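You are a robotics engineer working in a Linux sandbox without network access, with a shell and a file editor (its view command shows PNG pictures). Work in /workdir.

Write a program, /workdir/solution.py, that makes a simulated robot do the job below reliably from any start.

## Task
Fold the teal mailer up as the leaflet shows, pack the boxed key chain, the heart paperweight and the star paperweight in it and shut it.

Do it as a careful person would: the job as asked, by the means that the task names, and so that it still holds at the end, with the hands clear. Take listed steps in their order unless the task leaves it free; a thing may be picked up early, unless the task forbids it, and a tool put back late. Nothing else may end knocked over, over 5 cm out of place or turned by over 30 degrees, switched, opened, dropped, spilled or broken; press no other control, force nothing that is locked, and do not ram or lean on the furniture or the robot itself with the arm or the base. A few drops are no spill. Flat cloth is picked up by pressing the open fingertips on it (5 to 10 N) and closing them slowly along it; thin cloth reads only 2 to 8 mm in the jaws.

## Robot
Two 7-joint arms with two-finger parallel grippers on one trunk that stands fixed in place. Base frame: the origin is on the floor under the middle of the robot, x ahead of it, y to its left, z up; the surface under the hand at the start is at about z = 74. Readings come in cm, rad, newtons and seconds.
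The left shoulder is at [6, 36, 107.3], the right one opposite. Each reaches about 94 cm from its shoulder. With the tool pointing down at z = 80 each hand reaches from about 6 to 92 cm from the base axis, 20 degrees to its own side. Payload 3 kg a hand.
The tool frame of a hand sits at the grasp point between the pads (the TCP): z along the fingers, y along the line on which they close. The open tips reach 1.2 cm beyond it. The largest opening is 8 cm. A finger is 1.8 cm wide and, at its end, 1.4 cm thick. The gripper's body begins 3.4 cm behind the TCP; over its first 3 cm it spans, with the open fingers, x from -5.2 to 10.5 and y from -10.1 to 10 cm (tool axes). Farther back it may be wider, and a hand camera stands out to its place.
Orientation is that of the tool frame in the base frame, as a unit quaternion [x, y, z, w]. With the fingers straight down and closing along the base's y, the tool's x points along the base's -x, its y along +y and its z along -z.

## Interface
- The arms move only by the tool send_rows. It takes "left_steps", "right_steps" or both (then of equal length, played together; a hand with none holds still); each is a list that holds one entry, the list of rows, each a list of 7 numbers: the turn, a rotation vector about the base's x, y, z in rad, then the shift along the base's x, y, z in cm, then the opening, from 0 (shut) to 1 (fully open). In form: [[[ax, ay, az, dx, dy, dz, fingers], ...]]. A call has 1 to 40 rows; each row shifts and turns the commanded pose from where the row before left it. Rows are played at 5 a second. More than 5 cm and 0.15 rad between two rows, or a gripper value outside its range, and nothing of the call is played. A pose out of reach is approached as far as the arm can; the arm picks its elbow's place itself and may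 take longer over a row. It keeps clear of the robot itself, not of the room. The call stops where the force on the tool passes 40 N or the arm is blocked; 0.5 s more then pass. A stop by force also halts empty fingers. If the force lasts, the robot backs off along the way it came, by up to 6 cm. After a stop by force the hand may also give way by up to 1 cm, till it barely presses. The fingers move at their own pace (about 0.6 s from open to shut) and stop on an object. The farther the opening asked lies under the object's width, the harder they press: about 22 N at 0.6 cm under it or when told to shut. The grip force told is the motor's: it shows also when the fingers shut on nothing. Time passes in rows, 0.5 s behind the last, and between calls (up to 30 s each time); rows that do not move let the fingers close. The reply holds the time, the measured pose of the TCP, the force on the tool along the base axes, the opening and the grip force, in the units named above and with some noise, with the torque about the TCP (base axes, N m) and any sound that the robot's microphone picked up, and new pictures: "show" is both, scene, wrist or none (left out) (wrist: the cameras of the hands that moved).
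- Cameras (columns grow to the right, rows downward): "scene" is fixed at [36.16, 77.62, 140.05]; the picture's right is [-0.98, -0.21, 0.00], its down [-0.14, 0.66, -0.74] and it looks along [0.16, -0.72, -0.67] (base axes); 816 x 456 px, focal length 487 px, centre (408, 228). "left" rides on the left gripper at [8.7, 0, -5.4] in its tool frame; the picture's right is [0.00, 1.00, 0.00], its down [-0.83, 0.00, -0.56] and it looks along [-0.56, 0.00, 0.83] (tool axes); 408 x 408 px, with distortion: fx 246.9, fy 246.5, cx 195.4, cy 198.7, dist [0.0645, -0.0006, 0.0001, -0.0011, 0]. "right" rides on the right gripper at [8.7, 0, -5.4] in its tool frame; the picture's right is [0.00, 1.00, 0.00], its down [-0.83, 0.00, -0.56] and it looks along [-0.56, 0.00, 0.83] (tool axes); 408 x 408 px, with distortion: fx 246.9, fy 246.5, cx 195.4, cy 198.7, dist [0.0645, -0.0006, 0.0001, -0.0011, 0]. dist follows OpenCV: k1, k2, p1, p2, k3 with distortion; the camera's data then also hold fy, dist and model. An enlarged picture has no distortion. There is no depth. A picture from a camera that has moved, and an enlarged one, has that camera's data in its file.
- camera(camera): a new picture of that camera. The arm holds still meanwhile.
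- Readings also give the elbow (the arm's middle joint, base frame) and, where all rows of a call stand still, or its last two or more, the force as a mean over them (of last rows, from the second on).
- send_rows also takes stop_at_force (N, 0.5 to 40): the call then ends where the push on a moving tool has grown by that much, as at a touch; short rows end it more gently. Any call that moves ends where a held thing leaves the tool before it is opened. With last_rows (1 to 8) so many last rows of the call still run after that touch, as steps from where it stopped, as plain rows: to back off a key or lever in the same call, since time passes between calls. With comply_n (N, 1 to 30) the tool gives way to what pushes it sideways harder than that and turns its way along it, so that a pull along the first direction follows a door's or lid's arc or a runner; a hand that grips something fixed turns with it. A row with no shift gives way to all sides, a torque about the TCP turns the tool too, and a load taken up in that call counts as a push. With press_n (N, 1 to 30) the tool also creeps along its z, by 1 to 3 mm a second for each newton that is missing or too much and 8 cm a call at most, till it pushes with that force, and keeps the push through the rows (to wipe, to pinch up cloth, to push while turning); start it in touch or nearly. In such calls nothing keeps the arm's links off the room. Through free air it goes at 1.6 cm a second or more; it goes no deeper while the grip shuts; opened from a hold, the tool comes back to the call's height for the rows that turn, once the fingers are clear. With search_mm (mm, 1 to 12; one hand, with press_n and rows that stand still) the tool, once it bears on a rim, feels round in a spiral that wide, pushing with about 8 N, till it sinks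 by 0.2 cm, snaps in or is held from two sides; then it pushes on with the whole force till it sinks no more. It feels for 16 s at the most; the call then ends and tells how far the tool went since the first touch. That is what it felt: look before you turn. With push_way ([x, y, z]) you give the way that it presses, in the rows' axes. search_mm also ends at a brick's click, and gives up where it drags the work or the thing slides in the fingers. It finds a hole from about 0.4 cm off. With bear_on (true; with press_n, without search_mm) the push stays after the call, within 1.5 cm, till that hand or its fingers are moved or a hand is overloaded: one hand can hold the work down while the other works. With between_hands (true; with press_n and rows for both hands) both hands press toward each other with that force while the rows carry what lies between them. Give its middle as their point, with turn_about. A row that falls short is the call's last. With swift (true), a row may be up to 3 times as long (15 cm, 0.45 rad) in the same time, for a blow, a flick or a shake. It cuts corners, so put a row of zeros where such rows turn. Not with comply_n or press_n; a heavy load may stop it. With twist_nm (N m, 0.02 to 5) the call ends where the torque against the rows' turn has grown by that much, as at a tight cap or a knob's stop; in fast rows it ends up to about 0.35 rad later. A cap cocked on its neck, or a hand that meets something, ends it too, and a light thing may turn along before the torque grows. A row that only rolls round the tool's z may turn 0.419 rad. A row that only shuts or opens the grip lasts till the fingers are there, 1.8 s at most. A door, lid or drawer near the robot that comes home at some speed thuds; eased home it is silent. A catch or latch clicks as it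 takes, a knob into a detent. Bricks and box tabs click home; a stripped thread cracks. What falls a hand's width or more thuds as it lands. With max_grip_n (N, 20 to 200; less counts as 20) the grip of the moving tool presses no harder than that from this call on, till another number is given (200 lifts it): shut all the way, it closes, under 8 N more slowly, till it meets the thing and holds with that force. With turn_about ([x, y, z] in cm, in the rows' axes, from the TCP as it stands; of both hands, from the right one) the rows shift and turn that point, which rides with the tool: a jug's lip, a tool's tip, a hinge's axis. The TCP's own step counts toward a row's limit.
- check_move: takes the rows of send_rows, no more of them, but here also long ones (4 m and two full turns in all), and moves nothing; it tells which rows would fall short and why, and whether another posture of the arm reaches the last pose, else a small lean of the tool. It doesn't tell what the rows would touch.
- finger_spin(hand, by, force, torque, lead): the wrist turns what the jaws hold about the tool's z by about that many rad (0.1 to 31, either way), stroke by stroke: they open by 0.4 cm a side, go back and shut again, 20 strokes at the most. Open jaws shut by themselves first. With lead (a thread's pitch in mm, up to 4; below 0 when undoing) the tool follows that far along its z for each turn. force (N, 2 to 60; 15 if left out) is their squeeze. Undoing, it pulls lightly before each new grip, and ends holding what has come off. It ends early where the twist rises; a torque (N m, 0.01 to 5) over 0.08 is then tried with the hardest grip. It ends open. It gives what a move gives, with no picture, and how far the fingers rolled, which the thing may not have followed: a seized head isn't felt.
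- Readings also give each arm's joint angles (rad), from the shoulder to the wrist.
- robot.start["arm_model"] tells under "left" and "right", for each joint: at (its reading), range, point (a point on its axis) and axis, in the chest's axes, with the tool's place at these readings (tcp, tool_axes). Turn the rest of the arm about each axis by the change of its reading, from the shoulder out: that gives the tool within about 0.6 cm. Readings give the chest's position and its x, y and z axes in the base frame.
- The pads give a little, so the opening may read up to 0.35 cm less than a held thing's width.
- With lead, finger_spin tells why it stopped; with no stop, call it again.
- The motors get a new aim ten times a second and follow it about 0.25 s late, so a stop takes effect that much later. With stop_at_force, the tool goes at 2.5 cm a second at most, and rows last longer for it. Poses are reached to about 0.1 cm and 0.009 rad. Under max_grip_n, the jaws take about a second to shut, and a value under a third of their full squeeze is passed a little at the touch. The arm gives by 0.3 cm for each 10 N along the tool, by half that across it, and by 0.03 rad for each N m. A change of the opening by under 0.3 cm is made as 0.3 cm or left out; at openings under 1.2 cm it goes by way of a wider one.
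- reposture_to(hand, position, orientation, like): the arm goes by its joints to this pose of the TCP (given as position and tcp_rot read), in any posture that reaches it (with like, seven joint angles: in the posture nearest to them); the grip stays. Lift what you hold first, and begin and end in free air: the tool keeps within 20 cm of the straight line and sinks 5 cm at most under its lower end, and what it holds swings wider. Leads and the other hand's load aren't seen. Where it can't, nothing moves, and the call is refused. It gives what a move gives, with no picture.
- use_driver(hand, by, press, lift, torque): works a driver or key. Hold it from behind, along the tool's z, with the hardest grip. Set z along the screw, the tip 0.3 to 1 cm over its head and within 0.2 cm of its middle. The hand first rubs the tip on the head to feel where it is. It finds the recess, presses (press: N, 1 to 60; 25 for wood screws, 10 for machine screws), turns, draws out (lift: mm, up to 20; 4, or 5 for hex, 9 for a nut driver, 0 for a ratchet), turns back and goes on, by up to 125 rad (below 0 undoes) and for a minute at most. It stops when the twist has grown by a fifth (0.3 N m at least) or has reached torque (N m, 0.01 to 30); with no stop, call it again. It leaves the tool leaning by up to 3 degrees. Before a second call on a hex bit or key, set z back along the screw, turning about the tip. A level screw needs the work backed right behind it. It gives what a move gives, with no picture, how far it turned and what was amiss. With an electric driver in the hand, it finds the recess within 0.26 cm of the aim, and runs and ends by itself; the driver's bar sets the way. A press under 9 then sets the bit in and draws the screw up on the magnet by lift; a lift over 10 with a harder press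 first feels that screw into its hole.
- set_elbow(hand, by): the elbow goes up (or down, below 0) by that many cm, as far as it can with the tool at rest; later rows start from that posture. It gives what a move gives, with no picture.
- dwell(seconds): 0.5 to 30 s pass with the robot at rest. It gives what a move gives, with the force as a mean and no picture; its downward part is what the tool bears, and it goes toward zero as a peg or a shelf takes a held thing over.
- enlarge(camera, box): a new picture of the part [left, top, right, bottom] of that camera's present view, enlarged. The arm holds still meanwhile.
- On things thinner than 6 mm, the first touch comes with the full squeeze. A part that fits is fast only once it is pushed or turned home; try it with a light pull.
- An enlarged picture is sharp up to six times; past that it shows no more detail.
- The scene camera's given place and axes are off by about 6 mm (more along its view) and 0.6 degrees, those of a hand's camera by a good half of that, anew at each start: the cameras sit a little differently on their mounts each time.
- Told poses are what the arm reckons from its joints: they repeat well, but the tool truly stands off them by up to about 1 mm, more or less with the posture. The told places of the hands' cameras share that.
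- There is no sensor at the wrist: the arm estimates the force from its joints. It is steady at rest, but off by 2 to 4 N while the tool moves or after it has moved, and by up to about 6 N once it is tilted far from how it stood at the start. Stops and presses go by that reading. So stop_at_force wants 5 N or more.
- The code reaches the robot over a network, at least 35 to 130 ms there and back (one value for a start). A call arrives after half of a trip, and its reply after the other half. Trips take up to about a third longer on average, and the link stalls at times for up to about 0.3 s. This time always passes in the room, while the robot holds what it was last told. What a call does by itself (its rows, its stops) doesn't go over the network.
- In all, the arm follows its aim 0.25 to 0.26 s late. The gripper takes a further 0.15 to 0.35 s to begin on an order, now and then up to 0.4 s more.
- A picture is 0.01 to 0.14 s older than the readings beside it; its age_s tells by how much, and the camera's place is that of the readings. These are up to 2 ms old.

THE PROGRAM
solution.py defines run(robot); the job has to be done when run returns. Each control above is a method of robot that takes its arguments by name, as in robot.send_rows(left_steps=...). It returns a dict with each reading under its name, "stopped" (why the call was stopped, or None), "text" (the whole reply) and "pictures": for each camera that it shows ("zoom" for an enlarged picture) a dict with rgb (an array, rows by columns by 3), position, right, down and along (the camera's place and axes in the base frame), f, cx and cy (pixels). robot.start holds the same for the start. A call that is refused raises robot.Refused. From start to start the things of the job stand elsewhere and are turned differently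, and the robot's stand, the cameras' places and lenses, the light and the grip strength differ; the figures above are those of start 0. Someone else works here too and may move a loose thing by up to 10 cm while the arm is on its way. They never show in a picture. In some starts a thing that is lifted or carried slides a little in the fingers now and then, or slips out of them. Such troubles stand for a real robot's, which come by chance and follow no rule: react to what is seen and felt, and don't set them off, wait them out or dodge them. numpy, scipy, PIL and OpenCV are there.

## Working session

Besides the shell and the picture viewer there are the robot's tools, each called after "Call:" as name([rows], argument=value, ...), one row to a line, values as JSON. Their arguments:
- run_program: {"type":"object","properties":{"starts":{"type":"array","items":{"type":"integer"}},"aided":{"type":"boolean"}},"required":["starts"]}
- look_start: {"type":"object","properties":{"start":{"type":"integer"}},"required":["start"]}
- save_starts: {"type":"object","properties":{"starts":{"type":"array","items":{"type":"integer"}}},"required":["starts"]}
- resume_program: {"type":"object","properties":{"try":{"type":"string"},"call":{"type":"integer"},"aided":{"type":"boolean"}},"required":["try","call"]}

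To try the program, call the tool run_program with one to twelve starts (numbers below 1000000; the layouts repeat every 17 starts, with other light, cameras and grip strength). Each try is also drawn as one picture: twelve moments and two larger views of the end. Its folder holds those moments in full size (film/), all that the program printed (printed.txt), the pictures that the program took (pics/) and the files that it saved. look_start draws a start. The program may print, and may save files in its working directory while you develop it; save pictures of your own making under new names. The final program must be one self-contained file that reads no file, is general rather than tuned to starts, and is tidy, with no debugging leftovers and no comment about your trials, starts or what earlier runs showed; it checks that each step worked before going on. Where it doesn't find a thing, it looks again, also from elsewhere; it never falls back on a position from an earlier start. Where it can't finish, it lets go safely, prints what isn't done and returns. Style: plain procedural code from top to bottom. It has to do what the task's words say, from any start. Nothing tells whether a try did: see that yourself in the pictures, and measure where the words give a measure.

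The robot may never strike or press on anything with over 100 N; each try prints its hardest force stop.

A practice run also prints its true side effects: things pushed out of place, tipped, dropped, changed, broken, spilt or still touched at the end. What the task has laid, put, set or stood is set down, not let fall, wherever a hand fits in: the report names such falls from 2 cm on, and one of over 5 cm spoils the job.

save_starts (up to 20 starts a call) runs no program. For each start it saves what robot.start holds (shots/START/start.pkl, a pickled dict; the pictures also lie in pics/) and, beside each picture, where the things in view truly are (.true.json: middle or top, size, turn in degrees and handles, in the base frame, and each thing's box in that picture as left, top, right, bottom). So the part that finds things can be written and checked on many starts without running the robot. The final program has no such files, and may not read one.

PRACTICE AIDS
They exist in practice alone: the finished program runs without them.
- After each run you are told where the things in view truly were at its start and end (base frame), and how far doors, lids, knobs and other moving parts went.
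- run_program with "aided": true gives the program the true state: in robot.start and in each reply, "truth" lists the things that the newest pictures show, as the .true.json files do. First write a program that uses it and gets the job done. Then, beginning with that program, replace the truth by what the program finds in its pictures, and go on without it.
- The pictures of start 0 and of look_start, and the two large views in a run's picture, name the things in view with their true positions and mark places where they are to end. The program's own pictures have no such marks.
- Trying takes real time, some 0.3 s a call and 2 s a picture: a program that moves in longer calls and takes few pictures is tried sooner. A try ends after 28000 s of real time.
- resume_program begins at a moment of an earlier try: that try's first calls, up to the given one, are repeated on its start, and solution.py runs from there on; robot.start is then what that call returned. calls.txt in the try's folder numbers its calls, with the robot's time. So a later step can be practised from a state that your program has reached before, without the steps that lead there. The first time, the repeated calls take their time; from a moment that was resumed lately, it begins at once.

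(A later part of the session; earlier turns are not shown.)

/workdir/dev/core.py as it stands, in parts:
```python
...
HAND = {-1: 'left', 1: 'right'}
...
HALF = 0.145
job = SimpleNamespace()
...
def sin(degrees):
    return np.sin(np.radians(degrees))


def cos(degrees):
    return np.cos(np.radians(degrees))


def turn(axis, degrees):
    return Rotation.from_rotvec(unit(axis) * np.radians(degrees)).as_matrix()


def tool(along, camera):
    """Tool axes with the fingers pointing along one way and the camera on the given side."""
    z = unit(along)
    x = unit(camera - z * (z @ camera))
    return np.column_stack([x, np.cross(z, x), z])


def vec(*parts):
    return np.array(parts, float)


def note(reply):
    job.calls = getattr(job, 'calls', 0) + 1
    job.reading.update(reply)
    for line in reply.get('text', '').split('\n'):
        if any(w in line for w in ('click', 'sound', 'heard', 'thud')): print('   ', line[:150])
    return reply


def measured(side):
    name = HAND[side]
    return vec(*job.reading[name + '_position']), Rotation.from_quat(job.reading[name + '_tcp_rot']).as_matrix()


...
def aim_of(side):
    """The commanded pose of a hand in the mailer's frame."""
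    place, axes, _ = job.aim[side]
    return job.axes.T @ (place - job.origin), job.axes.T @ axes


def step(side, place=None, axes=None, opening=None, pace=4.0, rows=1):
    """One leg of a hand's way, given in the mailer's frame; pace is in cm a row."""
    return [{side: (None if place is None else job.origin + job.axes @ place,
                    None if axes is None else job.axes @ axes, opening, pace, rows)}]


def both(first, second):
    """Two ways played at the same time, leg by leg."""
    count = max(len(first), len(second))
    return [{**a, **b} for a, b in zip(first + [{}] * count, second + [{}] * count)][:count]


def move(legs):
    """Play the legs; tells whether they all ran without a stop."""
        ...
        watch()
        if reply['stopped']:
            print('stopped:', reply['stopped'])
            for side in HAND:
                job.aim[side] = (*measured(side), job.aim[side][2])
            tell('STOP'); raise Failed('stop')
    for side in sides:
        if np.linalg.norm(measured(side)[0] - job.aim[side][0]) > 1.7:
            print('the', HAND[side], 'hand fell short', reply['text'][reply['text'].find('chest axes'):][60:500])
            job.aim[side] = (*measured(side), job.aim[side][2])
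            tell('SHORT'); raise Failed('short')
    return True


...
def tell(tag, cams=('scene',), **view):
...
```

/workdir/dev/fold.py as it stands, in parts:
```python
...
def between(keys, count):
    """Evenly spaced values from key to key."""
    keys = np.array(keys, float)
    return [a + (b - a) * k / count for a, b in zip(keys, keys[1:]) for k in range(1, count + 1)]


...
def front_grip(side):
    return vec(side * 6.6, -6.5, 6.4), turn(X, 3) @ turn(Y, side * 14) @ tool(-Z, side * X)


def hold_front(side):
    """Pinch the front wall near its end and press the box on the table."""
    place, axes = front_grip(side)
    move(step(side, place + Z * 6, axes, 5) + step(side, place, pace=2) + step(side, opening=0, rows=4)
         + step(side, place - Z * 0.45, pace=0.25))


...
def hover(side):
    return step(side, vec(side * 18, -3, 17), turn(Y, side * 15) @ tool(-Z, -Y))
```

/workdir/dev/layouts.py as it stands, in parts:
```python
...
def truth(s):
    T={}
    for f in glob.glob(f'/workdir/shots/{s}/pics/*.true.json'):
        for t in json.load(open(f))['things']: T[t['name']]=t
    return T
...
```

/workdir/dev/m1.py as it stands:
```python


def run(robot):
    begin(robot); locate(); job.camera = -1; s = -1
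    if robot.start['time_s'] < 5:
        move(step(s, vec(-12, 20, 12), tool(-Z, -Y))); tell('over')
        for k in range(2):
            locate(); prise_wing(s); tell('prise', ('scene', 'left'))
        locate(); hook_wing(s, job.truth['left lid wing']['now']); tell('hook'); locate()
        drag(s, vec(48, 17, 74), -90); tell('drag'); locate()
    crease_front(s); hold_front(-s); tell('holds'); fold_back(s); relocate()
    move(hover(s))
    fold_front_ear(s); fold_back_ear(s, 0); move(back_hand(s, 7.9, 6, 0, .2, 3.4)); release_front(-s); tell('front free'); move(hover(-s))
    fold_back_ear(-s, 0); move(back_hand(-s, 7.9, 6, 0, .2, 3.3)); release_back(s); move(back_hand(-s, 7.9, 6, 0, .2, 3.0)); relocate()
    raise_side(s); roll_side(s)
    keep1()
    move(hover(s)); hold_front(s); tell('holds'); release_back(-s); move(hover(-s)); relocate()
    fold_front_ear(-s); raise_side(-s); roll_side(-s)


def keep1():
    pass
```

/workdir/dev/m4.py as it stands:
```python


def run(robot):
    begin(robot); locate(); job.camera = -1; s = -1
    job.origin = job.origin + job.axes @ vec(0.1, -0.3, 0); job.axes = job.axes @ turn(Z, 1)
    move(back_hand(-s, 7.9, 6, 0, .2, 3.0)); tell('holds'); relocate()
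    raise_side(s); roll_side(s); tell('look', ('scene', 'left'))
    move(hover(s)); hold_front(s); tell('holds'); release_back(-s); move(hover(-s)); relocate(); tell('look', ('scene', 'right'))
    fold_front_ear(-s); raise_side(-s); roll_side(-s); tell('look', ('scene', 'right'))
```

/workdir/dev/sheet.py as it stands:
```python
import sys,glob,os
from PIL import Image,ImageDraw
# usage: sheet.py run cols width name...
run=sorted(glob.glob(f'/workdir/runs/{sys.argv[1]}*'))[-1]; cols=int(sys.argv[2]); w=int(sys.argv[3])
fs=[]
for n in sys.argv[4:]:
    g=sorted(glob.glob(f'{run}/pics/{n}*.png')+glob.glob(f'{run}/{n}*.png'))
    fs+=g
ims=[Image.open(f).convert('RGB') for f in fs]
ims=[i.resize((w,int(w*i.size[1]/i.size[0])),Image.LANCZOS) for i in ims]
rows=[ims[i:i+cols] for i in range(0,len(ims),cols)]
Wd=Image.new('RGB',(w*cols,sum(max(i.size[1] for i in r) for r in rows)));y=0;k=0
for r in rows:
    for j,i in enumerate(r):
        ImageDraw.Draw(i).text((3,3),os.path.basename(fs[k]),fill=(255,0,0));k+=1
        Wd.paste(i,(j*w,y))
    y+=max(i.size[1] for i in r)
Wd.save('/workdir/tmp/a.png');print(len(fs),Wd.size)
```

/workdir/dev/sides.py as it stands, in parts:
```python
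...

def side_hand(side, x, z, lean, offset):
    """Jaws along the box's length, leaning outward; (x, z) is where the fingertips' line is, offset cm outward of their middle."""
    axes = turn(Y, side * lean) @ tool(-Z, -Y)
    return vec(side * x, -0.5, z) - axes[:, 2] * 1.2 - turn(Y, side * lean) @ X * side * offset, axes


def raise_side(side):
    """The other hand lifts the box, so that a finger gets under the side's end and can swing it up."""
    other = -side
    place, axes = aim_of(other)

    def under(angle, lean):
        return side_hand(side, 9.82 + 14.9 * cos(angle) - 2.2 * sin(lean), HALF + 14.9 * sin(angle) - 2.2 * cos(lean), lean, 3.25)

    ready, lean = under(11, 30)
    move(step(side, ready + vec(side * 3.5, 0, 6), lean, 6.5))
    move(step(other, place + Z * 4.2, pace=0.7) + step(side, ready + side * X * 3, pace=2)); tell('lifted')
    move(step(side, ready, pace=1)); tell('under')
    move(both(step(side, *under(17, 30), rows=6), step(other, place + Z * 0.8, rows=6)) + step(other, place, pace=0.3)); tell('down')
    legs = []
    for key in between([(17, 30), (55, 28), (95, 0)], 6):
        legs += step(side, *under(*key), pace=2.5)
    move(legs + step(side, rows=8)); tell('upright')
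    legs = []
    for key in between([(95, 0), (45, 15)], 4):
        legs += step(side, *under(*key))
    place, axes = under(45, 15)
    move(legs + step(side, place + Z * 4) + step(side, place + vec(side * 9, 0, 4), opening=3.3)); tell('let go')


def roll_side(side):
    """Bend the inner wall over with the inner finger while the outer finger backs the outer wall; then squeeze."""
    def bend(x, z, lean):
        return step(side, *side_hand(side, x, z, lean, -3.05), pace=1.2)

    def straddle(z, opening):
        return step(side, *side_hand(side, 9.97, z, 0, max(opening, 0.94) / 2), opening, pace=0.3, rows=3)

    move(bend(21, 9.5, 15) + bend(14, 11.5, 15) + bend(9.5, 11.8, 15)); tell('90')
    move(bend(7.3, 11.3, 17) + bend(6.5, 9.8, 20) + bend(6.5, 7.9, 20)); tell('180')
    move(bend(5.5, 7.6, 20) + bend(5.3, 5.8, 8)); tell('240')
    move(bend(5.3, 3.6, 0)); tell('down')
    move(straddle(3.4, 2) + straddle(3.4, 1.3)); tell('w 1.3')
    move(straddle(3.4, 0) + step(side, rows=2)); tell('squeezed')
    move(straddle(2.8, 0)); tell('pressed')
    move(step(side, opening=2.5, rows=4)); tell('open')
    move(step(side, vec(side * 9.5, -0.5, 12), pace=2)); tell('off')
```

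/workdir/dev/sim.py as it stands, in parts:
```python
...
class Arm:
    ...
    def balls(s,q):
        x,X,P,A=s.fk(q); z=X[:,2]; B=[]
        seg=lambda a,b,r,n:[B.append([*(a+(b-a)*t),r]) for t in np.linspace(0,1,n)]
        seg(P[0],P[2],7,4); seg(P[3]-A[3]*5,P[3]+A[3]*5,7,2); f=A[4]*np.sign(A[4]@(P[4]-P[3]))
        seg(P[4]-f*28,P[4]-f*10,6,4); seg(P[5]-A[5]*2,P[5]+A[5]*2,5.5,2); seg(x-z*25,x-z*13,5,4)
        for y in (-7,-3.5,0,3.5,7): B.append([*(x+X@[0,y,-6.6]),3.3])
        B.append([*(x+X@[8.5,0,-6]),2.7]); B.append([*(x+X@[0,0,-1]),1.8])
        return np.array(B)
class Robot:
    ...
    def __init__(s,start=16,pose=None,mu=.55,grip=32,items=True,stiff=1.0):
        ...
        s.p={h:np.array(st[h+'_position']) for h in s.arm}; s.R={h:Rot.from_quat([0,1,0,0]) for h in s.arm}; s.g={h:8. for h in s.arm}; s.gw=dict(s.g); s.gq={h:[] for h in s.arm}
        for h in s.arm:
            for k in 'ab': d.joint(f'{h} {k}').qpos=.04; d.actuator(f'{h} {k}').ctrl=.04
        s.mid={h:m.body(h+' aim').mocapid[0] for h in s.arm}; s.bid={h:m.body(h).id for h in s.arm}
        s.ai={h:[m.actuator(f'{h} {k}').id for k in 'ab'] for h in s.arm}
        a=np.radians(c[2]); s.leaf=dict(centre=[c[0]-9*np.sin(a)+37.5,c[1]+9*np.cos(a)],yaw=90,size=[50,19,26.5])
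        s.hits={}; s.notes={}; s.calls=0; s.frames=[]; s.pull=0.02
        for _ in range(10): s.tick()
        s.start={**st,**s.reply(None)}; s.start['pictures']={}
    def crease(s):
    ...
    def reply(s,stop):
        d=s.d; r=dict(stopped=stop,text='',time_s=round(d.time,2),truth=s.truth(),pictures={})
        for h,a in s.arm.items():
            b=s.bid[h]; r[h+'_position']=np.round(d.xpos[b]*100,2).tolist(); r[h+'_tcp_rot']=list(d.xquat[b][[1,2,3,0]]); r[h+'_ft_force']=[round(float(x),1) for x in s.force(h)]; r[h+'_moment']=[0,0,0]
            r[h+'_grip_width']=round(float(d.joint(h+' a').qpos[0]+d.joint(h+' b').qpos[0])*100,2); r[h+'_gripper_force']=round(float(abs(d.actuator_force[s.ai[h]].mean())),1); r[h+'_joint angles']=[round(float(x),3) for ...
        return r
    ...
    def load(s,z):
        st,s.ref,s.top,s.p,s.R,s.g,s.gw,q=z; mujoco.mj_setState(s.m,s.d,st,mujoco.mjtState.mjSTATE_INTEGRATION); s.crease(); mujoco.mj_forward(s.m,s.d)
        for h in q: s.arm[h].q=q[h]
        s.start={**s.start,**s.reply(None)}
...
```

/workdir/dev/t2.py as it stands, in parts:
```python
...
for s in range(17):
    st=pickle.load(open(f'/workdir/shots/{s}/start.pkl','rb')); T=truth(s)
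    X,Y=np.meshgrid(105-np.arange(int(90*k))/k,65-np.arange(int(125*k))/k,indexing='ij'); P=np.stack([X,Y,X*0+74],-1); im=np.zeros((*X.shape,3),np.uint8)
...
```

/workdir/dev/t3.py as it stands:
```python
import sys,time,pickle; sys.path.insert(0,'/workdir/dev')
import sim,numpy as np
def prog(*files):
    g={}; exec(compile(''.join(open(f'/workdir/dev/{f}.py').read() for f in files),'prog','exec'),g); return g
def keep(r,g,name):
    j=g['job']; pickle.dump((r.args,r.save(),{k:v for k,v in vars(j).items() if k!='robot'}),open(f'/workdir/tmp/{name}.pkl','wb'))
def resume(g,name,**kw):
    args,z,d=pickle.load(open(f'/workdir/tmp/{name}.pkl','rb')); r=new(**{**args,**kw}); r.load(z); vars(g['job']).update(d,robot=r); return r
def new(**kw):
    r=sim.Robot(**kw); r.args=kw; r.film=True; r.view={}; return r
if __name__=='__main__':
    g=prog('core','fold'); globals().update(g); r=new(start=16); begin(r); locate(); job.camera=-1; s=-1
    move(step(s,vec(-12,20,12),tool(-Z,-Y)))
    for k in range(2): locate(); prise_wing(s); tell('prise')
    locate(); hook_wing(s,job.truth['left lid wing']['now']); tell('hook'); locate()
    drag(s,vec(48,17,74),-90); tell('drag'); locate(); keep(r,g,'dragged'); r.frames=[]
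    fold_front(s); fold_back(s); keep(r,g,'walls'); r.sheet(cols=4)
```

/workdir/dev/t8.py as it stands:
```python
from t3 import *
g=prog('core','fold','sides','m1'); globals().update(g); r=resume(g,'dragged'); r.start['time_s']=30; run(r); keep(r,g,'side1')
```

View /workdir/tmp/a.png

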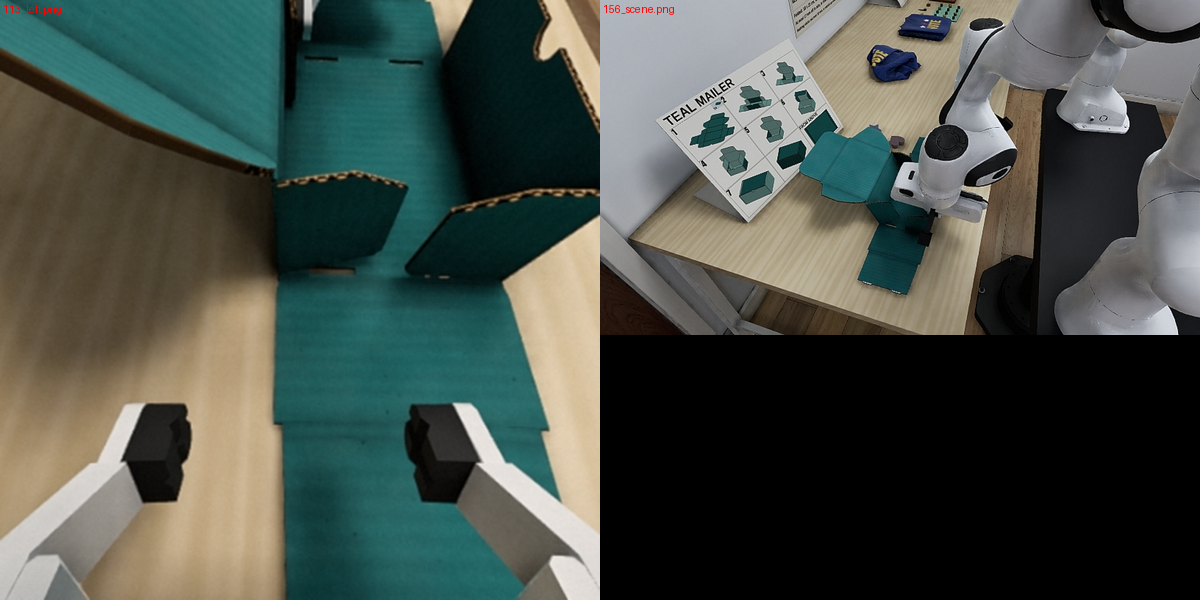

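```bash
cd /workdir/dev; python - <<'E'
s=open('core.py').read()
s=s.replace("reply['text'][reply['text'].find('chest axes'):][60:500])","remarks(reply), aim_of(side)[0].round(1), (job.axes.T @ (measured(side)[0] - job.origin)).round(1), job.reading[HAND[side] + '_joint angles'])")
s=s.replace("""    for line in reply.get('text', '').split('\\n'):
        if any(w in line for w in ('click', 'sound', 'heard', 'thud')): print('   ', line[:150])
    return reply
""","""    if remarks(reply): print('   ', remarks(reply))
    return reply


def remarks(reply):
    return ' / '.join(l[:300] for l in reply.get('text', '').split('\\n') if l and not l.startswith(('left_', 'right_', 'time_s', 'chest', 'taken', 'truth')))
""")
open('core.py','w').write(s)
s=open('sides.py').read()
s=s.replace("def raise_side(side):","def raise_side(side, lift):").replace("place + Z * 4.2","place + Z * lift")
open('sides.py','w').write(s)
s=open('m4.py').read()
s=s.replace("raise_side(s)","raise_side(s, 6.4)").replace("raise_side(-s)","raise_side(-s, 5)")
open('m4.py','w').write(s)
s=open('m1.py').read()
s=s.replace("raise_side(s)","raise_side(s, 6.4)").replace("raise_side(-s)","raise_side(-s, 5)")
open('m1.py','w').write(s)
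E
cat core.py fold.py sides.py m4.py > ../solution.py; (time python t8.py) 2>&1 | tail -45 | cut -c1-200
```

```text
#26 100 ear squeezed: d 0.1,0.0,0.2 0/0 | B87 lid-73 lbe180 lw35 | L -2,2,1 w0.28 R 1,1,7 w0.27 L.shank>back wall:2 L.bracket>l lid wing:2
#28 104 front free: d 0.1,-0.0,0.2 0/0 | lfe90 | L -2,2,12 w0.28 R 0,0,0 w3.00 L.bracket>l lid wing:1
#30 111 ear ready: d 0.1,-0.0,0.2 -0/0 | F88 | L -1,2,11 w0.28 R -0,-0,1 w-0.32 L.bracket>l lid wing:1 R.bump>heart paperweight:1
#31 112 ear 40: d -0.2,-0.5,0.2 -3/0 | rbe37 | L -1,0,11 w0.28 R 1,1,0 w-0.33 L.bracket>l lid wing:2
#32 115 ear 100: d -0.1,-0.3,0.2 -2/0 | lfe88 rbe119 rw14 | L -2,1,11 w0.28 R 4,-0,-1 w6.50 L.bracket>l lid wing:3 R.palm>r lid wing:2
#33 116 ear 130: d 0.1,0.0,0.3 0/1 | rbe142 rw20 | L -4,2,12 w0.28 R 4,-1,-1 w5.52 L.bracket>l lid wing:3 R.palm>r lid wing:4
#34 119 ear squeezed: d 0.1,-0.0,0.3 -0/1 | rbe180 rw22 | L -3,1,11 w0.28 R 2,-1,-2 w0.28 L.bracket>l lid wing:4 R.palm>r lid wing:3
#36 122 ear free: d 0.0,-0.0,0.1 -0/0 | lbe107 lw33 | L 0,0,0 w6.00 R 2,-0,5 w0.28 L.bracket>l lid wing:3 R.palm>r lid wing:3 R.bracket>r lid wing:3
#39 130 lifted: d 0.3,0.3,3.6 0/20 | B68 lid-71 lbe105 rw20 | L 0,0,0 w6.50 R 0,0,-1 w0.28 R.palm>r lid wing:3 R.bracket>r lid wing:3
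#40 131 under: d 0.6,0.3,3.4 1/20 | lid-67 lw32 lo3 lt3 li3 rw16 | L -3,-0,-0 w6.56 R 3,0,-0 w0.28 R.palm>r lid wing:2 R.bracket>r lid wing:2
#41 133 down: d 0.2,-0.2,0.2 1/0 | B87 lo10 lt6 li6 | L -0,0,-0 w6.51 R 3,-0,13 w0.28 R.palm>r lid wing:4 R.bracket>r lid wing:4
#42 138 upright: d 0.2,-0.2,0.2 1/0 | lbe104 lo89 | L -0,0,1 w6.51 R 3,-0,12 w0.28 R.palm>r lid wing:4 R.bracket>r lid wing:4
#43 140 let go: d 0.2,-0.2,0.2 1/0 | lid-69 lo48 lt0 li0 rw18 | L 0,0,0 w3.30 R 3,-0,12 w0.28 R.palm>r lid wing:4 R.bracket>r lid wing:4
#44 144 90: d 0.2,-0.2,0.2 1/0 | lo88 lt5 li4 | L -0,0,-0 w3.29 R 3,-0,12 w0.28 R.palm>r lid wing:4 R.bracket>r lid wing:4 L.shank>l inner wall:1
#45 146 180: d 0.2,-0.2,0.1 1/0 | lfe90 lt86 li17 | L 0,0,4 w3.34 R 3,-0,11 w0.28 R.palm>r lid wing:3 R.bracket>r lid wing:4
#46 147 240: d 0.2,-0.2,0.1 1/0 | lbe94 lo90 lt97 li34 | L 1,0,3 w3.33 R 4,-1,11 w0.28 R.palm>r lid wing:3 R.bracket>r lid wing:4
#47 148 down: d 0.2,-0.2,0.1 1/0 | lbe91 li55 | L 1,-0,1 w3.32 R 4,-0,11 w0.28 R.palm>r lid wing:3 R.bracket>r lid wing:4
#48 150 w 1.3: d 0.0,-0.2,0.1 1/0 | lbe90 lt89 li82 | L 6,1,4 w1.64 R 1,-1,11 w0.28 R.palm>r lid wing:4 R.bracket>r lid wing:4
#49 151 squeezed: d 0.1,-0.2,0.1 1/0 | lt80 li100 | L 3,1,5 w0.89 R 1,-1,10 w0.28 R.palm>r lid wing:3 R.bracket>r lid wing:4
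#50 152 pressed: d 0.1,-0.2,0.1 1/0 | lt82 li98 | L 3,1,22 w0.89 R 1,-1,10 w0.28 R.palm>r lid wing:3 R.bracket>r lid wing:4
#51 154 open: d 0.1,-0.2,0.1 1/0 | lt92 li87 | L 0,0,10 w2.50 R 1,-1,10 w0.28 R.palm>r lid wing:3 R.bracket>r lid wing:4 L.palm>l wall top:5
#52 155 off: d 0.1,-0.2,0.2 1/0 |  | L 0,0,0 w2.50 R 1,-1,10 w0.28 R.palm>r lid wing:3 R.bracket>r lid wing:4
#54 161 holds: d 0.0,-0.1,0.1 0/0 | lid-70 lw30 | L -2,-3,13 w0.27 R 2,-0,10 w0.28 R.palm>r lid wing:3 R.bracket>r lid wing:4
#55 163 ear free: d -0.2,0.2,0.2 2/0 | F86 B85 lid-53 lt89 li90 rbe107 rw6 | L -2,-2,12 w0.27 R 0,0,0 w6.00 R.palm>r lid wing:1
#57 168 ear ready: d 0.0,0.2,0.2 2/0 |  | L -1,-2,11 w0.27 R 0,0,0 w-0.32 [arms 2.7]
#58 174 ear in: d 0.0,0.1,0.2 2/0 | B83 lid-55 rfe162 rbe104 | L -2,-2,10 w0.27 R 1,1,0 w-0.33 R.shank>r front ear:2 [arms 2.3]
#59 175 ear free: d 0.0,0.1,0.2 2/0 | rfe96 | L -1,-2,10 w0.27 R 0,0,0 w-0.32 
#61 180 lifted: d 0.1,0.1,4.4 1/3 | F83 | L 0,0,-1 w0.27 R 0,0,0 w6.50 
#62 181 under: d 0.1,0.1,4.4 1/3 | rfe94 | L 0,0,-1 w0.27 R 0,0,0 w6.50 
#63 183 down: d 0.2,0.2,0.2 1/0 | F86 rbe103 ro11 rt7 ri7 | L -0,-0,9 w0.27 R 1,-0,-0 w6.51 R.shank>r inner wall:1
#64 188 upright: d 0.2,0.2,0.2 1/0 | lid-57 ro90 rt9 | L -0,-0,8 w0.27 R 1,-0,0 w6.52 R.shank>r inner wall:1 [arms 2.5]
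#65 190 let go: d 0.2,0.2,0.2 1/0 | rfe92 ro49 rt0 ri0 | L -0,-0,8 w0.27 R 0,0,0 w3.30 R.shank>r inner wall:0
#66 194 90: d 0.2,0.2,0.2 1/0 | lt88 li92 ro90 rt4 ri4 | L -0,-0,8 w0.27 R 0,-0,-0 w3.29 R.shank>r inner wall:1
#67 196 180: d 0.2,0.2,0.1 1/0 | rfe96 ro88 rt80 ri18 | L -1,-0,7 w0.27 R -0,-0,3 w3.33 
#68 197 240: d 0.1,0.2,0.1 1/0 | rfe97 rbe96 ro91 ri46 | L -1,-0,7 w0.27 R 2,0,3 w3.39 
#69 198 down: d 0.1,0.2,0.1 1/0 | rfe94 rbe93 rt89 ri58 | L -1,0,7 w0.27 R 2,-0,2 w3.38 [arms 3.0]
#70 200 w 1.3: d 0.0,0.2,0.1 1/0 | rfe90 rbe90 ri83 | L -4,-0,7 w0.27 R -1,0,2 w1.58 
#71 201 squeezed: d -0.0,0.2,0.1 1/0 | rt81 ri99 | L -4,-0,7 w0.27 R 1,0,3 w0.89 
#72 202 pressed: d -0.0,0.2,0.1 1/0 |  | L -4,-0,6 w0.27 R 1,0,20 w0.89 
#73 204 open: d 0.0,0.2,0.1 1/0 | ri97 | L -4,-0,6 w0.27 R 0,-0,9 w2.50 R.palm>r wall top:5
#74 205 off: d 0.0,0.2,0.2 1/0 |  | L -4,-0,6 w0.27 R 0,0,0 w2.50 

real	0m48.836s
user	0m46.896s
sys	0m0.276s
```

Call:
resume_program(try="040_start16", call=89, aided=true)

```text
start 16: the program crashed; ended at 186 s after 43 calls; force stops 0; side effects: mailer front is still touched; picture: runs/042_start16/film.png
truly, at the start (base frame, cm): teal mailer middle [47.7, 18.1, 74.1], turned -97.0 degrees; boxed key chain middle [43.9, -17.2, 74.8], turned -28.0 degrees; teal mailer inside top [48.1, 18.1, 74.3], turned -97.0 degrees; heart paperweight middle [59.8, -3.9, 74.8], turned 58.0 degrees; star paperweight middle [68.2, -5.8, 74.8], turned -126.0 degrees; teal mailer left back ear middle [58.7, 29.2, 74.1], turned to 0.0 degrees (shut 90.0, open 0.0); teal mailer back wall middle [57.4, 17.0, 74.1], turned to -0.0 degrees (shut 90.0, open 0.0); teal mailer left lid wing middle [68.3, 27.2, 74.1], turned to 0.0 degrees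 (shut 90.0, open 0.0); teal mailer left outer wall middle [49.2, 31.5, 74.1], turned to 0.0 degrees (shut 90.0, open 0.0); teal mailer lid middle [67.0, 15.8, 74.1], turned to -0.0 degrees (shut 90.0, open 0.0); teal mailer left wall top middle [49.7, 35.5, 74.1], turned to 0.0 degrees (shut 90.0, open 0.0); teal mailer left inner wall middle [50.2, 39.4, 74.1], turned to 0.0 degrees (shut 90.0, open 0.0); teal mailer tuck flap middle [76.2, 14.7, 74.1], turned to -0.0 degrees (shut 90.0, open 0.0); teal mailer left front ear middle [39.5, 31.4, 74.1], turned to -0.0 degrees (shut 90.0, open 0.0); teal mailer right back ear middle [55.8, 4.8, 74.1], turned to 0.0 degrees (shut 90.0, open 0.0); teal mailer right lid wing middle [65.6, 4.5, 74.1], turned to 0.0 degrees (shut 90.0, open 0.0)
truly, at the end (base frame, cm): teal mailer middle [48.1, 17.3, 74.2], turned -90.0 degrees; teal mailer inside top [48.5, 17.3, 74.3], turned -90.0 degrees; heart paperweight middle [59.7, -2.8, 74.8], turned 56.0 degrees; star paperweight middle [68.2, -5.8, 74.8], turned -126.0 degrees; teal mailer left front ear middle [44.5, 27.0, 77.8], turned to 87.8 degrees (shut 90.0, open 0.0); teal mailer front wall middle [41.7, 17.4, 77.8], turned to 86.3 degrees (shut 90.0, open 0.0); teal mailer right front ear middle [40.2, 5.6, 77.6], turned to -32.9 degrees (shut 90.0, open 0.0); teal mailer left outer wall middle [48.2, 30.8, 74.2], turned to 0.4 degrees (shut 90.0, open 0.0); teal mailer left back ear middle [53.5, 26.2, 78.5], turned to 103.2 degrees (shut 90.0, open 0.0); teal mailer left wall top middle [48.2, 34.8, 74.2], turned to 0.2 degrees (shut 90.0, open 0.0); teal mailer right outer wall middle [48.1, 3.8, 74.2], turned to 0.1 degrees (shut 90.0, open 0.0); teal mailer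 back wall middle [55.9, 17.3, 77.4], turned to 63.3 degrees (shut 90.0, open 0.0); teal mailer right wall top middle [48.0, -0.1, 74.2], turned to 0.4 degrees (shut 90.0, open 0.0); teal mailer right back ear middle [53.4, 8.5, 78.5], turned to 103.6 degrees (shut 90.0, open 0.0); teal mailer left inner wall middle [48.2, 38.7, 74.3], turned to 0.2 degrees (shut 90.0, open 0.0); teal mailer right inner wall middle [48.0, -4.1, 74.2], turned to 0.3 degrees (shut 90.0, open 0.0)
truly, parts that move: teal mailer left back ear turns from 90 (shut) to 0 (open) degrees: 0 at the start, 0 to 103.5 on the way, 103.2 at the end; teal mailer back wall turns from 90 (shut) to 0 (open) degrees: -0 at the start, -0 to 87.7 on the way, 63.3 at the end; teal mailer left lid wing turns from 90 (shut) to 0 (open) degrees: 0 at the start, 0 to 33.6 on the way, 33.6 at the end; teal mailer left outer wall turns from 90 (shut) to 0 (open) degrees: 0 at the start, 0 to 9.5 on the way, 0.4 at the end; teal mailer lid turns from 90 (shut) to 0 (open) degrees: -0 at the start, -52.1 to -0 on the way, -51.8 at the end; teal mailer left wall top turns from 90 (shut) to 0 (open) degrees: 0 at the start, 0 to 0.6 on the way, 0.2 at the end; teal mailer left inner wall turns from 90 (shut) to 0 (open) degrees: 0 at the start, 0 to 0.5 on the way, 0.2 at the end; teal mailer tuck flap turns from 90 (shut) to 0 (open) degrees: -0 at the start, -0 to 0.9 on the way, 0.8 at the end
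ft joints allow a turn about the tool's z of: [4.712, -2.618]
#25 166 squeezed: d 0.1,0.5,0.2 -2/0 | lfe88 | L -3,-2,-0 w0.25 R 3,-1,20 w0.56 
    left joints allow a turn about the tool's z of: [4.712, -2.618]
#27 167 pressed: d 0.1,0.5,0.1 -2/0 | F89 | L -4,-1,9 w0.25 R 4,-1,20 w0.56 
    left joints allow a turn about the tool's z of: [4.712, -2.618]
#29 169 open: d 0.1,0.5,0.2 -2/0 |  | L -1,-0,-0 w2.47 R 1,0,20 w0.56 
    left joints allow a turn about the tool's z of: [4.538, -1.745]
#31 171 off: d 0.1,0.5,0.2 -2/0 |  | L -0,-1,-0 w2.47 R 2,-0,19 w0.56 
#33 171 look: d 0.1,0.5,0.2 -2/0 |  | L -0,-1,-0 w2.47 R 2,-0,19 w0.56 
    left joints allow a turn about the tool's z of: [3.142, -2.618]
    left joints allow a turn about the tool's z of: [3.142, -4.363]
#36 178 holds: d 0.1,0.1,0.1 -1/0 | rw1 F86 | L 6,1,12 w0.29 R 0,-3,17 w0.58 
    right joints allow a turn about the tool's z of: [1.396, -5.934]
#38 180 ear free: d -0.1,0.2,0.2 0/0 | rbe104 B64 | L 3,-1,14 w0.29 R -1,1,-2 w5.98 
    right joints allow a turn about the tool's z of: [1.571, -5.061]
#41 184 look: d 0.0,0.2,0.2 0/0 |  | L 2,-0,13 w0.29 R 0,-0,-2 w5.98 
    right hand out of reach, approached as far as the arm can: row 3 (row 3: the arm would meet the other arm; short by 0.4 cm and 0.0 rad) / right joints allow a turn about the tool's z of: [1.571, 0.0]
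the right hand fell short right hand out of reach, approached as far as the arm can: row 3 (row 3: the arm would meet the other arm; short by 0.4 cm and 0.0 rad) / right joints allow a turn about the tool's z of: [1.571, 0.0] [  9.7 -10.5   5.4] [12.3 -8.5 12.8] [0.147, 0.321, 0.681, 2.419, -0.164, 0.304, 0.937]
#43 186 SHORT: d 0.0,0.2,0.2 0/0 |  | L 3,1,14 w0.29 R 1,-0,-0 w0.00 
Traceback (most recent call last):
  File "solution.py", line 394, in run
    fold_front_ear(-s); raise_side(-s, 5); roll_side(-s); tell('look', ('scene', 'right'))
    ~~~~~~~~~~~~~~^^^^
  File "solution.py", line 310, in fold_front_ear
    move(step(side, place + Z * 6, axes, 0) + step(side, place, pace=2)); tell('ear ready')
    ~~~~^^^^^^^^^^^^^^^^^^^^^^^^^^^^^^^^^^^^^^^^^^^^^^^^^^^^^^^^^^^^^^^^
  File "solution.py", line 114, in move
    tell('SHORT'); raise Failed('short')
                   ^^^^^^^^^^^^^^^^^^^^^
<run_path>.Failed: short
```

```bash
cd /workdir/dev; grep -v "joints allow" ../runs/042_start16/printed.txt | head -8 | cut -c1-200; python sheet.py 042 2 600 114_scene 115_scene 118_scene 120_scene; cat > t9.py <<'E'
from t3 import *
g=prog('core','fold','sides','m1'); globals().update(g); r=resume(g,'side1')
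move(hover(1)); 
place, axes = front_grip(-1); print(r.arm['left'].q.round(2))
move(step(1, vec(12.3,-8.5,12.8), turn(Y, 12) @ tool(-Z, -Y)))
B={h:a.balls(a.q) for h,a in r.arm.items()}; l,rr=B['left'],B['right']
D=np.linalg.norm(l[:,None,:3]-rr[None,:,:3],axis=2)-l[:,None,3]-rr[None,:,3]; i,j=np.unravel_index(D.argmin(),D.shape); print(D.min(),i,j,l[i].round(1),rr[j].round(1), r.arm['right'].q.round(2))
E
python t9.py
```

```text
#2 136 holds: d -0.2,0.3,0.2 -1/0 | rbe172 B88 lw34 lbe104 lid-52 lfe90 F86 | L -1,1,2 w5.98 R -6,4,20 w0.59 
#5 142 lifted: d 0.3,0.9,3.1 -2/23 | B64 | L 0,-0,-0 w6.46 R -0,0,-2 w0.58 
#7 143 under: d 1.3,0.8,3.2 -3/17 | B74 lo10 | L -7,-0,-1 w6.55 R 6,1,0 w0.58 
#9 146 down: d 0.1,0.6,0.2 -3/0 | B88 rw3 lo0 | L 1,0,-0 w6.46 R 2,1,20 w0.56 
#11 151 upright: d 0.0,0.6,0.2 -3/0 | rfe-33 | L 0,-0,0 w6.46 R 2,1,20 w0.56 
#13 153 let go: d 0.0,0.6,0.2 -3/0 |  | L 0,0,0 w3.28 R 3,-1,19 w0.56 
#15 157 90: d 0.0,0.6,0.2 -3/0 |  | L 0,-1,-1 w3.28 R 4,-2,18 w0.56 
#17 159 180: d 0.0,0.6,0.2 -3/0 |  | L 1,-0,1 w3.28 R 1,-0,20 w0.56 
1 (1200, 335)
[ 0.38  0.21  0.08  2.71  1.3   0.17 -2.39]
4.470679483440867 10 20 [ 35.4  20.8 101.4   5.5] [39.6 10.1 94.7  3.3] [0.65 0.25 0.22 2.41 0.25 0.34 0.63]
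```

View /workdir/tmp/a.png

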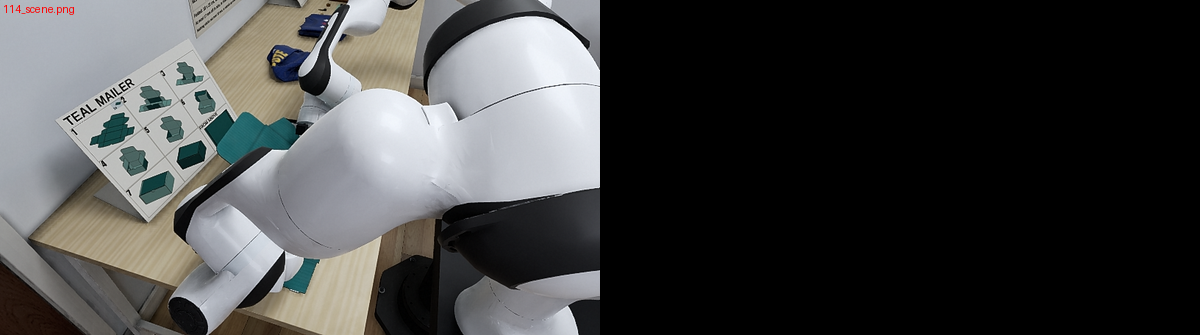

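```bash
cd /workdir/dev; python - <<'E'
s=open('core.py').read()
s=s.replace("if l and not l.startswith(('left_', 'right_', 'time_s', 'chest', 'taken', 'truth')))","if l and 'joints allow' not in l and not l.startswith(('left_', 'right_', 'time_s', 'chest', 'taken', 'truth')))")
s=s.replace("job.reading[HAND[side] + '_joint angles'])","[job.reading[h + '_joint angles'] for h in HAND.values()])").replace("'hand fell short', remarks(reply),","'hand fell short',")
open('core.py','w').write(s)
s=open('sides.py').read()
a=s.index("def side_hand"); b=s.index("def roll_side")
s=s[:a]+'''def side_hand(side, x, z, lean, offset, y=-0.5):
    """Jaws along the box's length, leaning outward; (x, z) is where the fingertips' line is, offset cm outward of their middle."""
    axes = turn(Y, side * lean) @ tool(-Z, -Y)
    return vec(side * x, y, z) - axes[:, 2] * 1.2 - turn(Y, side * lean) @ X * side * offset, axes


def raise_side(side, end):
    """The other hand, on the front (-1) or back (1) wall, tips the box, so that a finger gets under the side's end and can swing it up."""
    other = -side
    place, axes = aim_of(other)

    def tipped(angle):
        edge, tilt = vec(0, -end * 6.3, 0), turn(X, end * angle)
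        return step(other, edge + tilt @ (place + Z * 0.5 - edge), tilt @ axes, pace=1.2)

    def under(angle, lean, y=-0.5):
        return side_hand(side, 9.82 + 14.9 * cos(angle) - 2.2 * sin(lean), HALF + 14.9 * sin(angle) - 2.2 * cos(lean), lean, 3.25, y)

    ready, lean = under(11, 30, end * 2.7)
    move(step(side, ready + vec(side * 3.5, 0, 6), lean, 6.5))
    move(both(tipped(0) + tipped(12) + tipped(24), step(side, ready + side * X * 3, pace=2))); tell('lifted')
    move(step(side, ready + side * X * 0.2, pace=1)); tell('under')
    move(step(side, *under(18, 30, end * 2.7), pace=0.6) + both(step(side, *under(22, 30, end * 3)), tipped(12)) + tipped(0) + step(other, place, pace=0.25)); tell('down')
    legs = []
    for key in between([(22, 30, end * 3), (55, 28, -0.5), (95, 0, -0.5)], 6):
        legs += step(side, *under(*key), pace=2.5)
    move(legs + step(side, rows=8)); tell('upright')
    legs = []
    for key in between([(95, 0), (45, 15)], 4):
        legs += step(side, *under(*key))
    place, axes = under(45, 15)
    move(legs + step(side, place + Z * 4) + step(side, place + vec(side * 9, 0, 4), opening=3.3)); tell('let go')


'''+s[b:]
s=s.replace("move(step(side, place + Z * 6, axes, 0) + step(side, place, pace=2)); tell('ear ready')","move(step(side, place + vec(side * 6, -2, 5), axes, 0) + step(side, place + vec(0, -1.5, 0), pace=2)); tell('ear ready')")
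open('sides.py','w').write(s)
s=open('fold.py').read()
s=s.replace("return vec(side * 6.6, -6.5, 6.4), turn(X, 3) @ turn(Y, side * 14) @ tool(-Z, side * X)","return vec(side * 6.4, -6.5, 6.5), turn(X, 3) @ turn(Y, side * 26) @ tool(-Z, side * X)")
s=s.replace("step(side, place + Z * 6, axes, 5)","step(side, place + vec(side * 2, 0, 6), axes, 5)")
open('fold.py','w').write(s)
for f in ('m4.py','m1.py'):
    s=open(f).read()
    s=s.replace("raise_side(s, 6.4)","raise_side(s, 1)").replace("raise_side(-s, 5)","raise_side(-s, -1)")
    open(f,'w').write(s)
E
cat core.py fold.py sides.py m4.py > ../solution.py; (time python t8.py) 2>&1 | grep -E "holds|ear in|lifted|under|down|upright|let go|off|\[|Error|Fail" | cut -c1-170
```

```text
#13  62 holds: d 0.1,0.1,0.2 1/0 | F86 | L 0,-1,3 w0.27 R -1,1,14 w0.28 
#19  81 ear ready: d 0.0,0.0,0.2 1/0 | lid-53 | L 0,0,0 w-0.32 R -0,1,10 w0.27 [l q4 0.2]
#20  86 ear in: d 0.1,0.1,0.2 0/0 | B68 lid-54 lfe159 lw32 | L -1,1,0 w-0.33 R -0,1,9 w0.27 L.shank>l front ear:1 [l q4 0.9]
#39 130 lifted: d 0.0,-0.6,2.7 -1/22 | B90 lbe105 lo2 rw21 | L 0,0,0 w6.50 R -0,0,-0 w0.28 R.palm>r lid wing:3 R.bracket>r lid wing:3
#40 131 under: d 0.1,-0.6,2.8 -1/21 | lw32 | L -2,-0,-0 w6.54 R 2,0,0 w0.28 R.palm>r lid wing:2 R.bracket>r lid wing:2 L.shank>l inner wall:2
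#41 134 down: d 0.1,-0.1,0.2 1/0 | B87 lid-70 lo13 lt9 li9 | L -1,0,-0 w6.52 R 3,-0,13 w0.28 R.palm>r lid wing:3 R.bracket>r lid wing:4 L.shank>l inner wall:4
#42 138 upright: d 0.1,-0.1,0.2 1/0 | lbe104 lo90 li7 | L -0,0,1 w6.51 R 3,-0,13 w0.28 R.palm>r lid wing:3 R.bracket>r lid wing:4
#43 140 let go: d 0.1,-0.1,0.2 1/0 | lo49 lt0 li0 | L 0,0,0 w3.30 R 3,-0,12 w0.28 R.palm>r lid wing:3 R.bracket>r lid wing:4 L.shank>l inner wall:0
#47 148 down: d 0.1,-0.1,0.1 1/0 | lbe91 li55 | L 1,-0,1 w3.32 R 3,-0,11 w0.28 R.palm>r lid wing:3 R.bracket>r lid wing:4
#52 156 off: d 0.1,-0.1,0.2 0/0 |  | L 0,0,0 w2.50 R 2,-0,10 w0.28 R.palm>r lid wing:3 R.bracket>r lid wing:4
#54 162 holds: d 0.0,-0.1,0.1 0/0 | lt91 li89 | L -1,-3,13 w0.27 R 2,-0,10 w0.28 R.palm>r lid wing:3 R.bracket>r lid wing:4
#58 175 ear in: d 0.0,0.2,0.2 2/0 | lid-55 rfe163 rbe104 | L -1,-2,10 w0.27 R 1,1,0 w-0.33 R.shank>r front ear:2
#61 180 lifted: d 0.2,0.9,2.9 0/22 | ro-2 | L 0,-0,-1 w0.27 R -0,0,1 w6.51 
#62 182 under: d -0.1,0.9,2.8 0/22 | F88 lid-59 ro1 | L -3,-0,-0 w0.27 R 3,0,0 w6.55 R.shank>r inner wall:3
#63 184 down: d 0.1,0.3,0.2 2/0 | F85 rfe94 rbe103 ro14 rt9 ri9 | L -0,0,9 w0.27 R 1,-0,-0 w6.52 R.shank>r inner wall:2
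#64 189 upright: d 0.1,0.3,0.2 2/0 | ro90 | L -0,0,9 w0.27 R 1,-0,0 w6.52 
#65 191 let go: d 0.1,0.3,0.2 2/0 | ro49 rt0 ri0 | L -0,0,8 w0.27 R 0,0,0 w3.30 R.shank>r inner wall:0
#69 199 down: d 0.1,0.3,0.1 2/0 | rfe93 rbe92 rt90 ri58 | L -1,0,7 w0.27 R 0,-0,2 w3.35 
#74 206 off: d -0.0,0.3,0.2 2/0 |  | L -3,0,6 w0.27 R 0,0,0 w2.50 
```

```bash
cd /workdir/dev; python - <<'E'
from layouts import *
for s in range(17):
    T=truth(s); m=T['teal mailer']; a=np.radians(m['yaw']); c=np.array(m['centre'][:2])+9*np.array([-np.sin(a),np.cos(a)])
    print(s,'%4.0f'%m['yaw'],c.round(0),[(n[:4],(np.array(t['centre'][:2])-c).round(0).astype(int).tolist()+([round(t['yaw'])] if 'paperw' not in n and 'key' not in n else [])) for n,t in T.items() if not n.startswith('teal mailer') and 'centre' in t])
E
python layouts.py >/dev/null
```

```text
0 -109 [51. 16.] [('boxe', [14, -26]), ('hear', [-5, -43]), ('star', [-9, -26])]Traceback (most recent call last):
  File "<stdin>", line 4, in <module>
KeyError: 'yaw'
```

View /workdir/tmp/a.png

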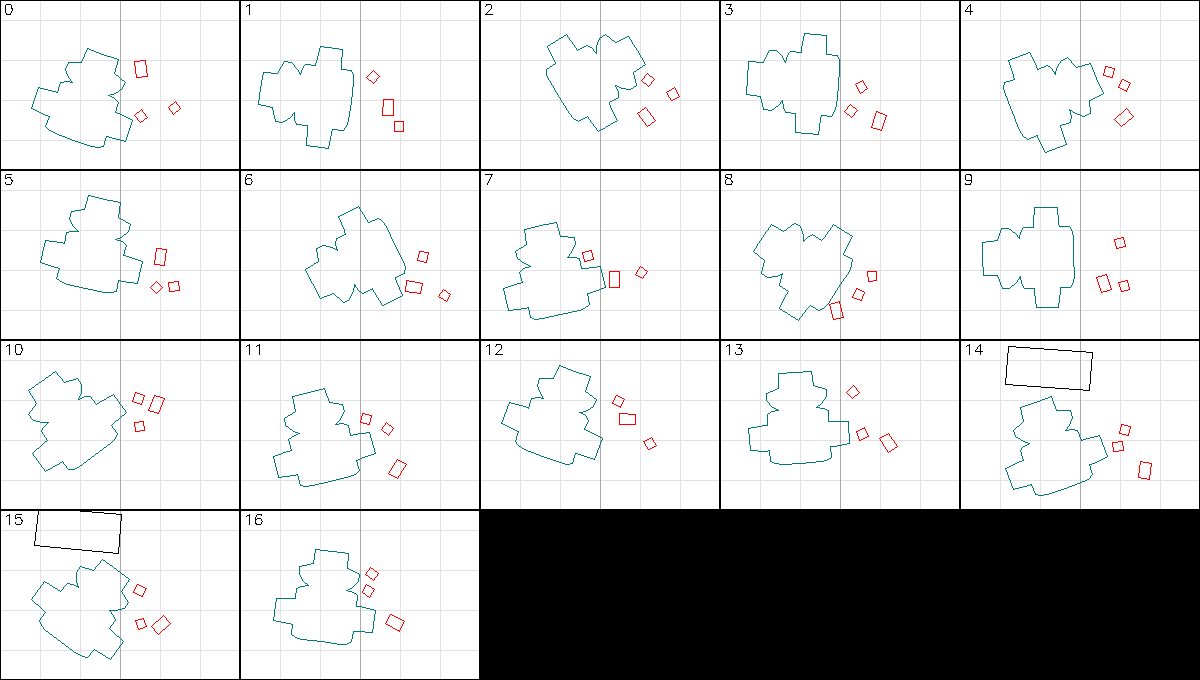

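```bash
cd /workdir/dev; cat > o2.py <<'E'
import pickle,numpy as np,cv2
from layouts import *
ims=[];k=1.9
for s in (0,2,4,6,7,8,9,10,11,13,14,15):
    st=pickle.load(open(f'/workdir/shots/{s}/start.pkl','rb')); p=st['pictures']['scene']
    yy,xx=np.meshgrid(65-np.arange(int(150*k))/k,115-np.arange(int(105*k))/k)
    d=np.stack([xx,yy,xx*0+74],-1)-p['position']; z=d@p['along']
    im=cv2.remap(p['rgb'][...,::-1].copy(),(d@p['right']/z*p['f']+p['cx']).astype('f4'),(d@p['down']/z*p['f']+p['cy']).astype('f4'),cv2.INTER_LINEAR)
    for x in (30,50,70,90): cv2.line(im,(0,int((115-x)*k)),(999,int((115-x)*k)),(0,0,255))
    for y in (-60,-40,-20,0,20,40): cv2.line(im,(int((65-y)*k),0),(int((65-y)*k),999),(0,0,255) if y else (255,0,0))
    cv2.putText(im,str(s),(3,14),0,0.5,(0,255,255)); ims.append(im); print(s,np.round(p['position']))
cv2.imwrite('/workdir/tmp/a.png',np.vstack([np.hstack(ims[i:i+4]) for i in range(0,12,4)]))
E
python o2.py
```

```text
0 [ 36.  78. 140.]
2 [ 36.  51. 156.]
4 [  3.  70. 138.]
6 [ -7. -85. 178.]
7 [-20. 137. 172.]
8 [  6.  61. 164.]
9 [ 16.  65. 151.]
10 [ 48.  84. 146.]
11 [ 28.  88. 138.]
13 [ 20.  74. 150.]
14 [ 41.  81. 136.]
15 [ 23.  82. 134.]
```

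View /workdir/tmp/a.png

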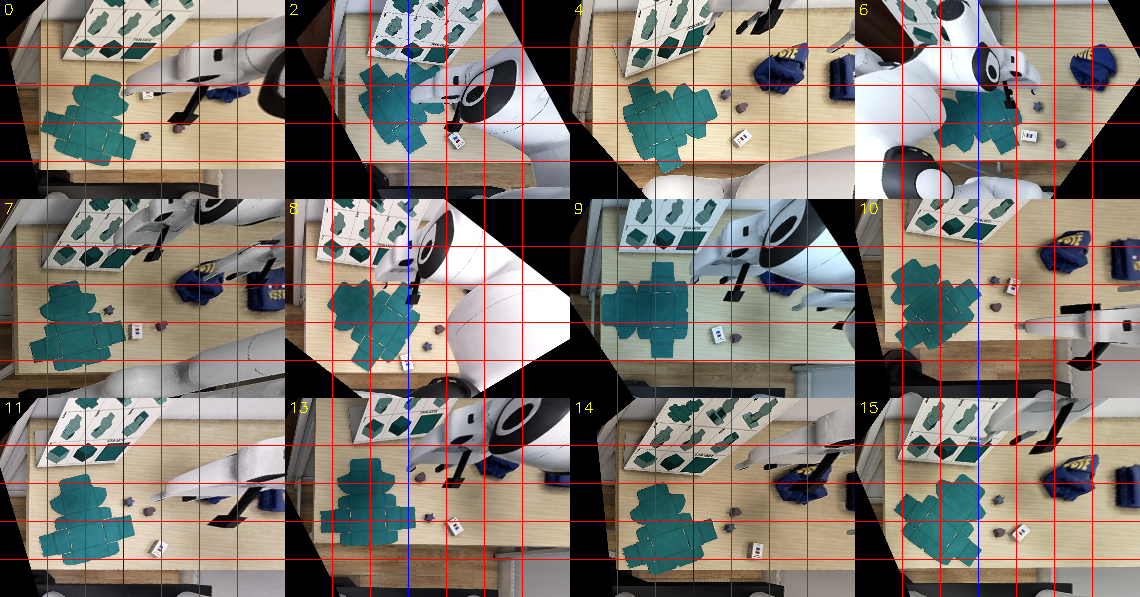

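```bash
cd /workdir/dev; sed -i 's/move(step(side, ready + side \* X \* 0.2, pace=1))/move(step(side, ready + side * X * 0.4, pace=1))/' sides.py; cat core.py fold.py sides.py m4.py > ../solution.py
```

```text
(no output)
```

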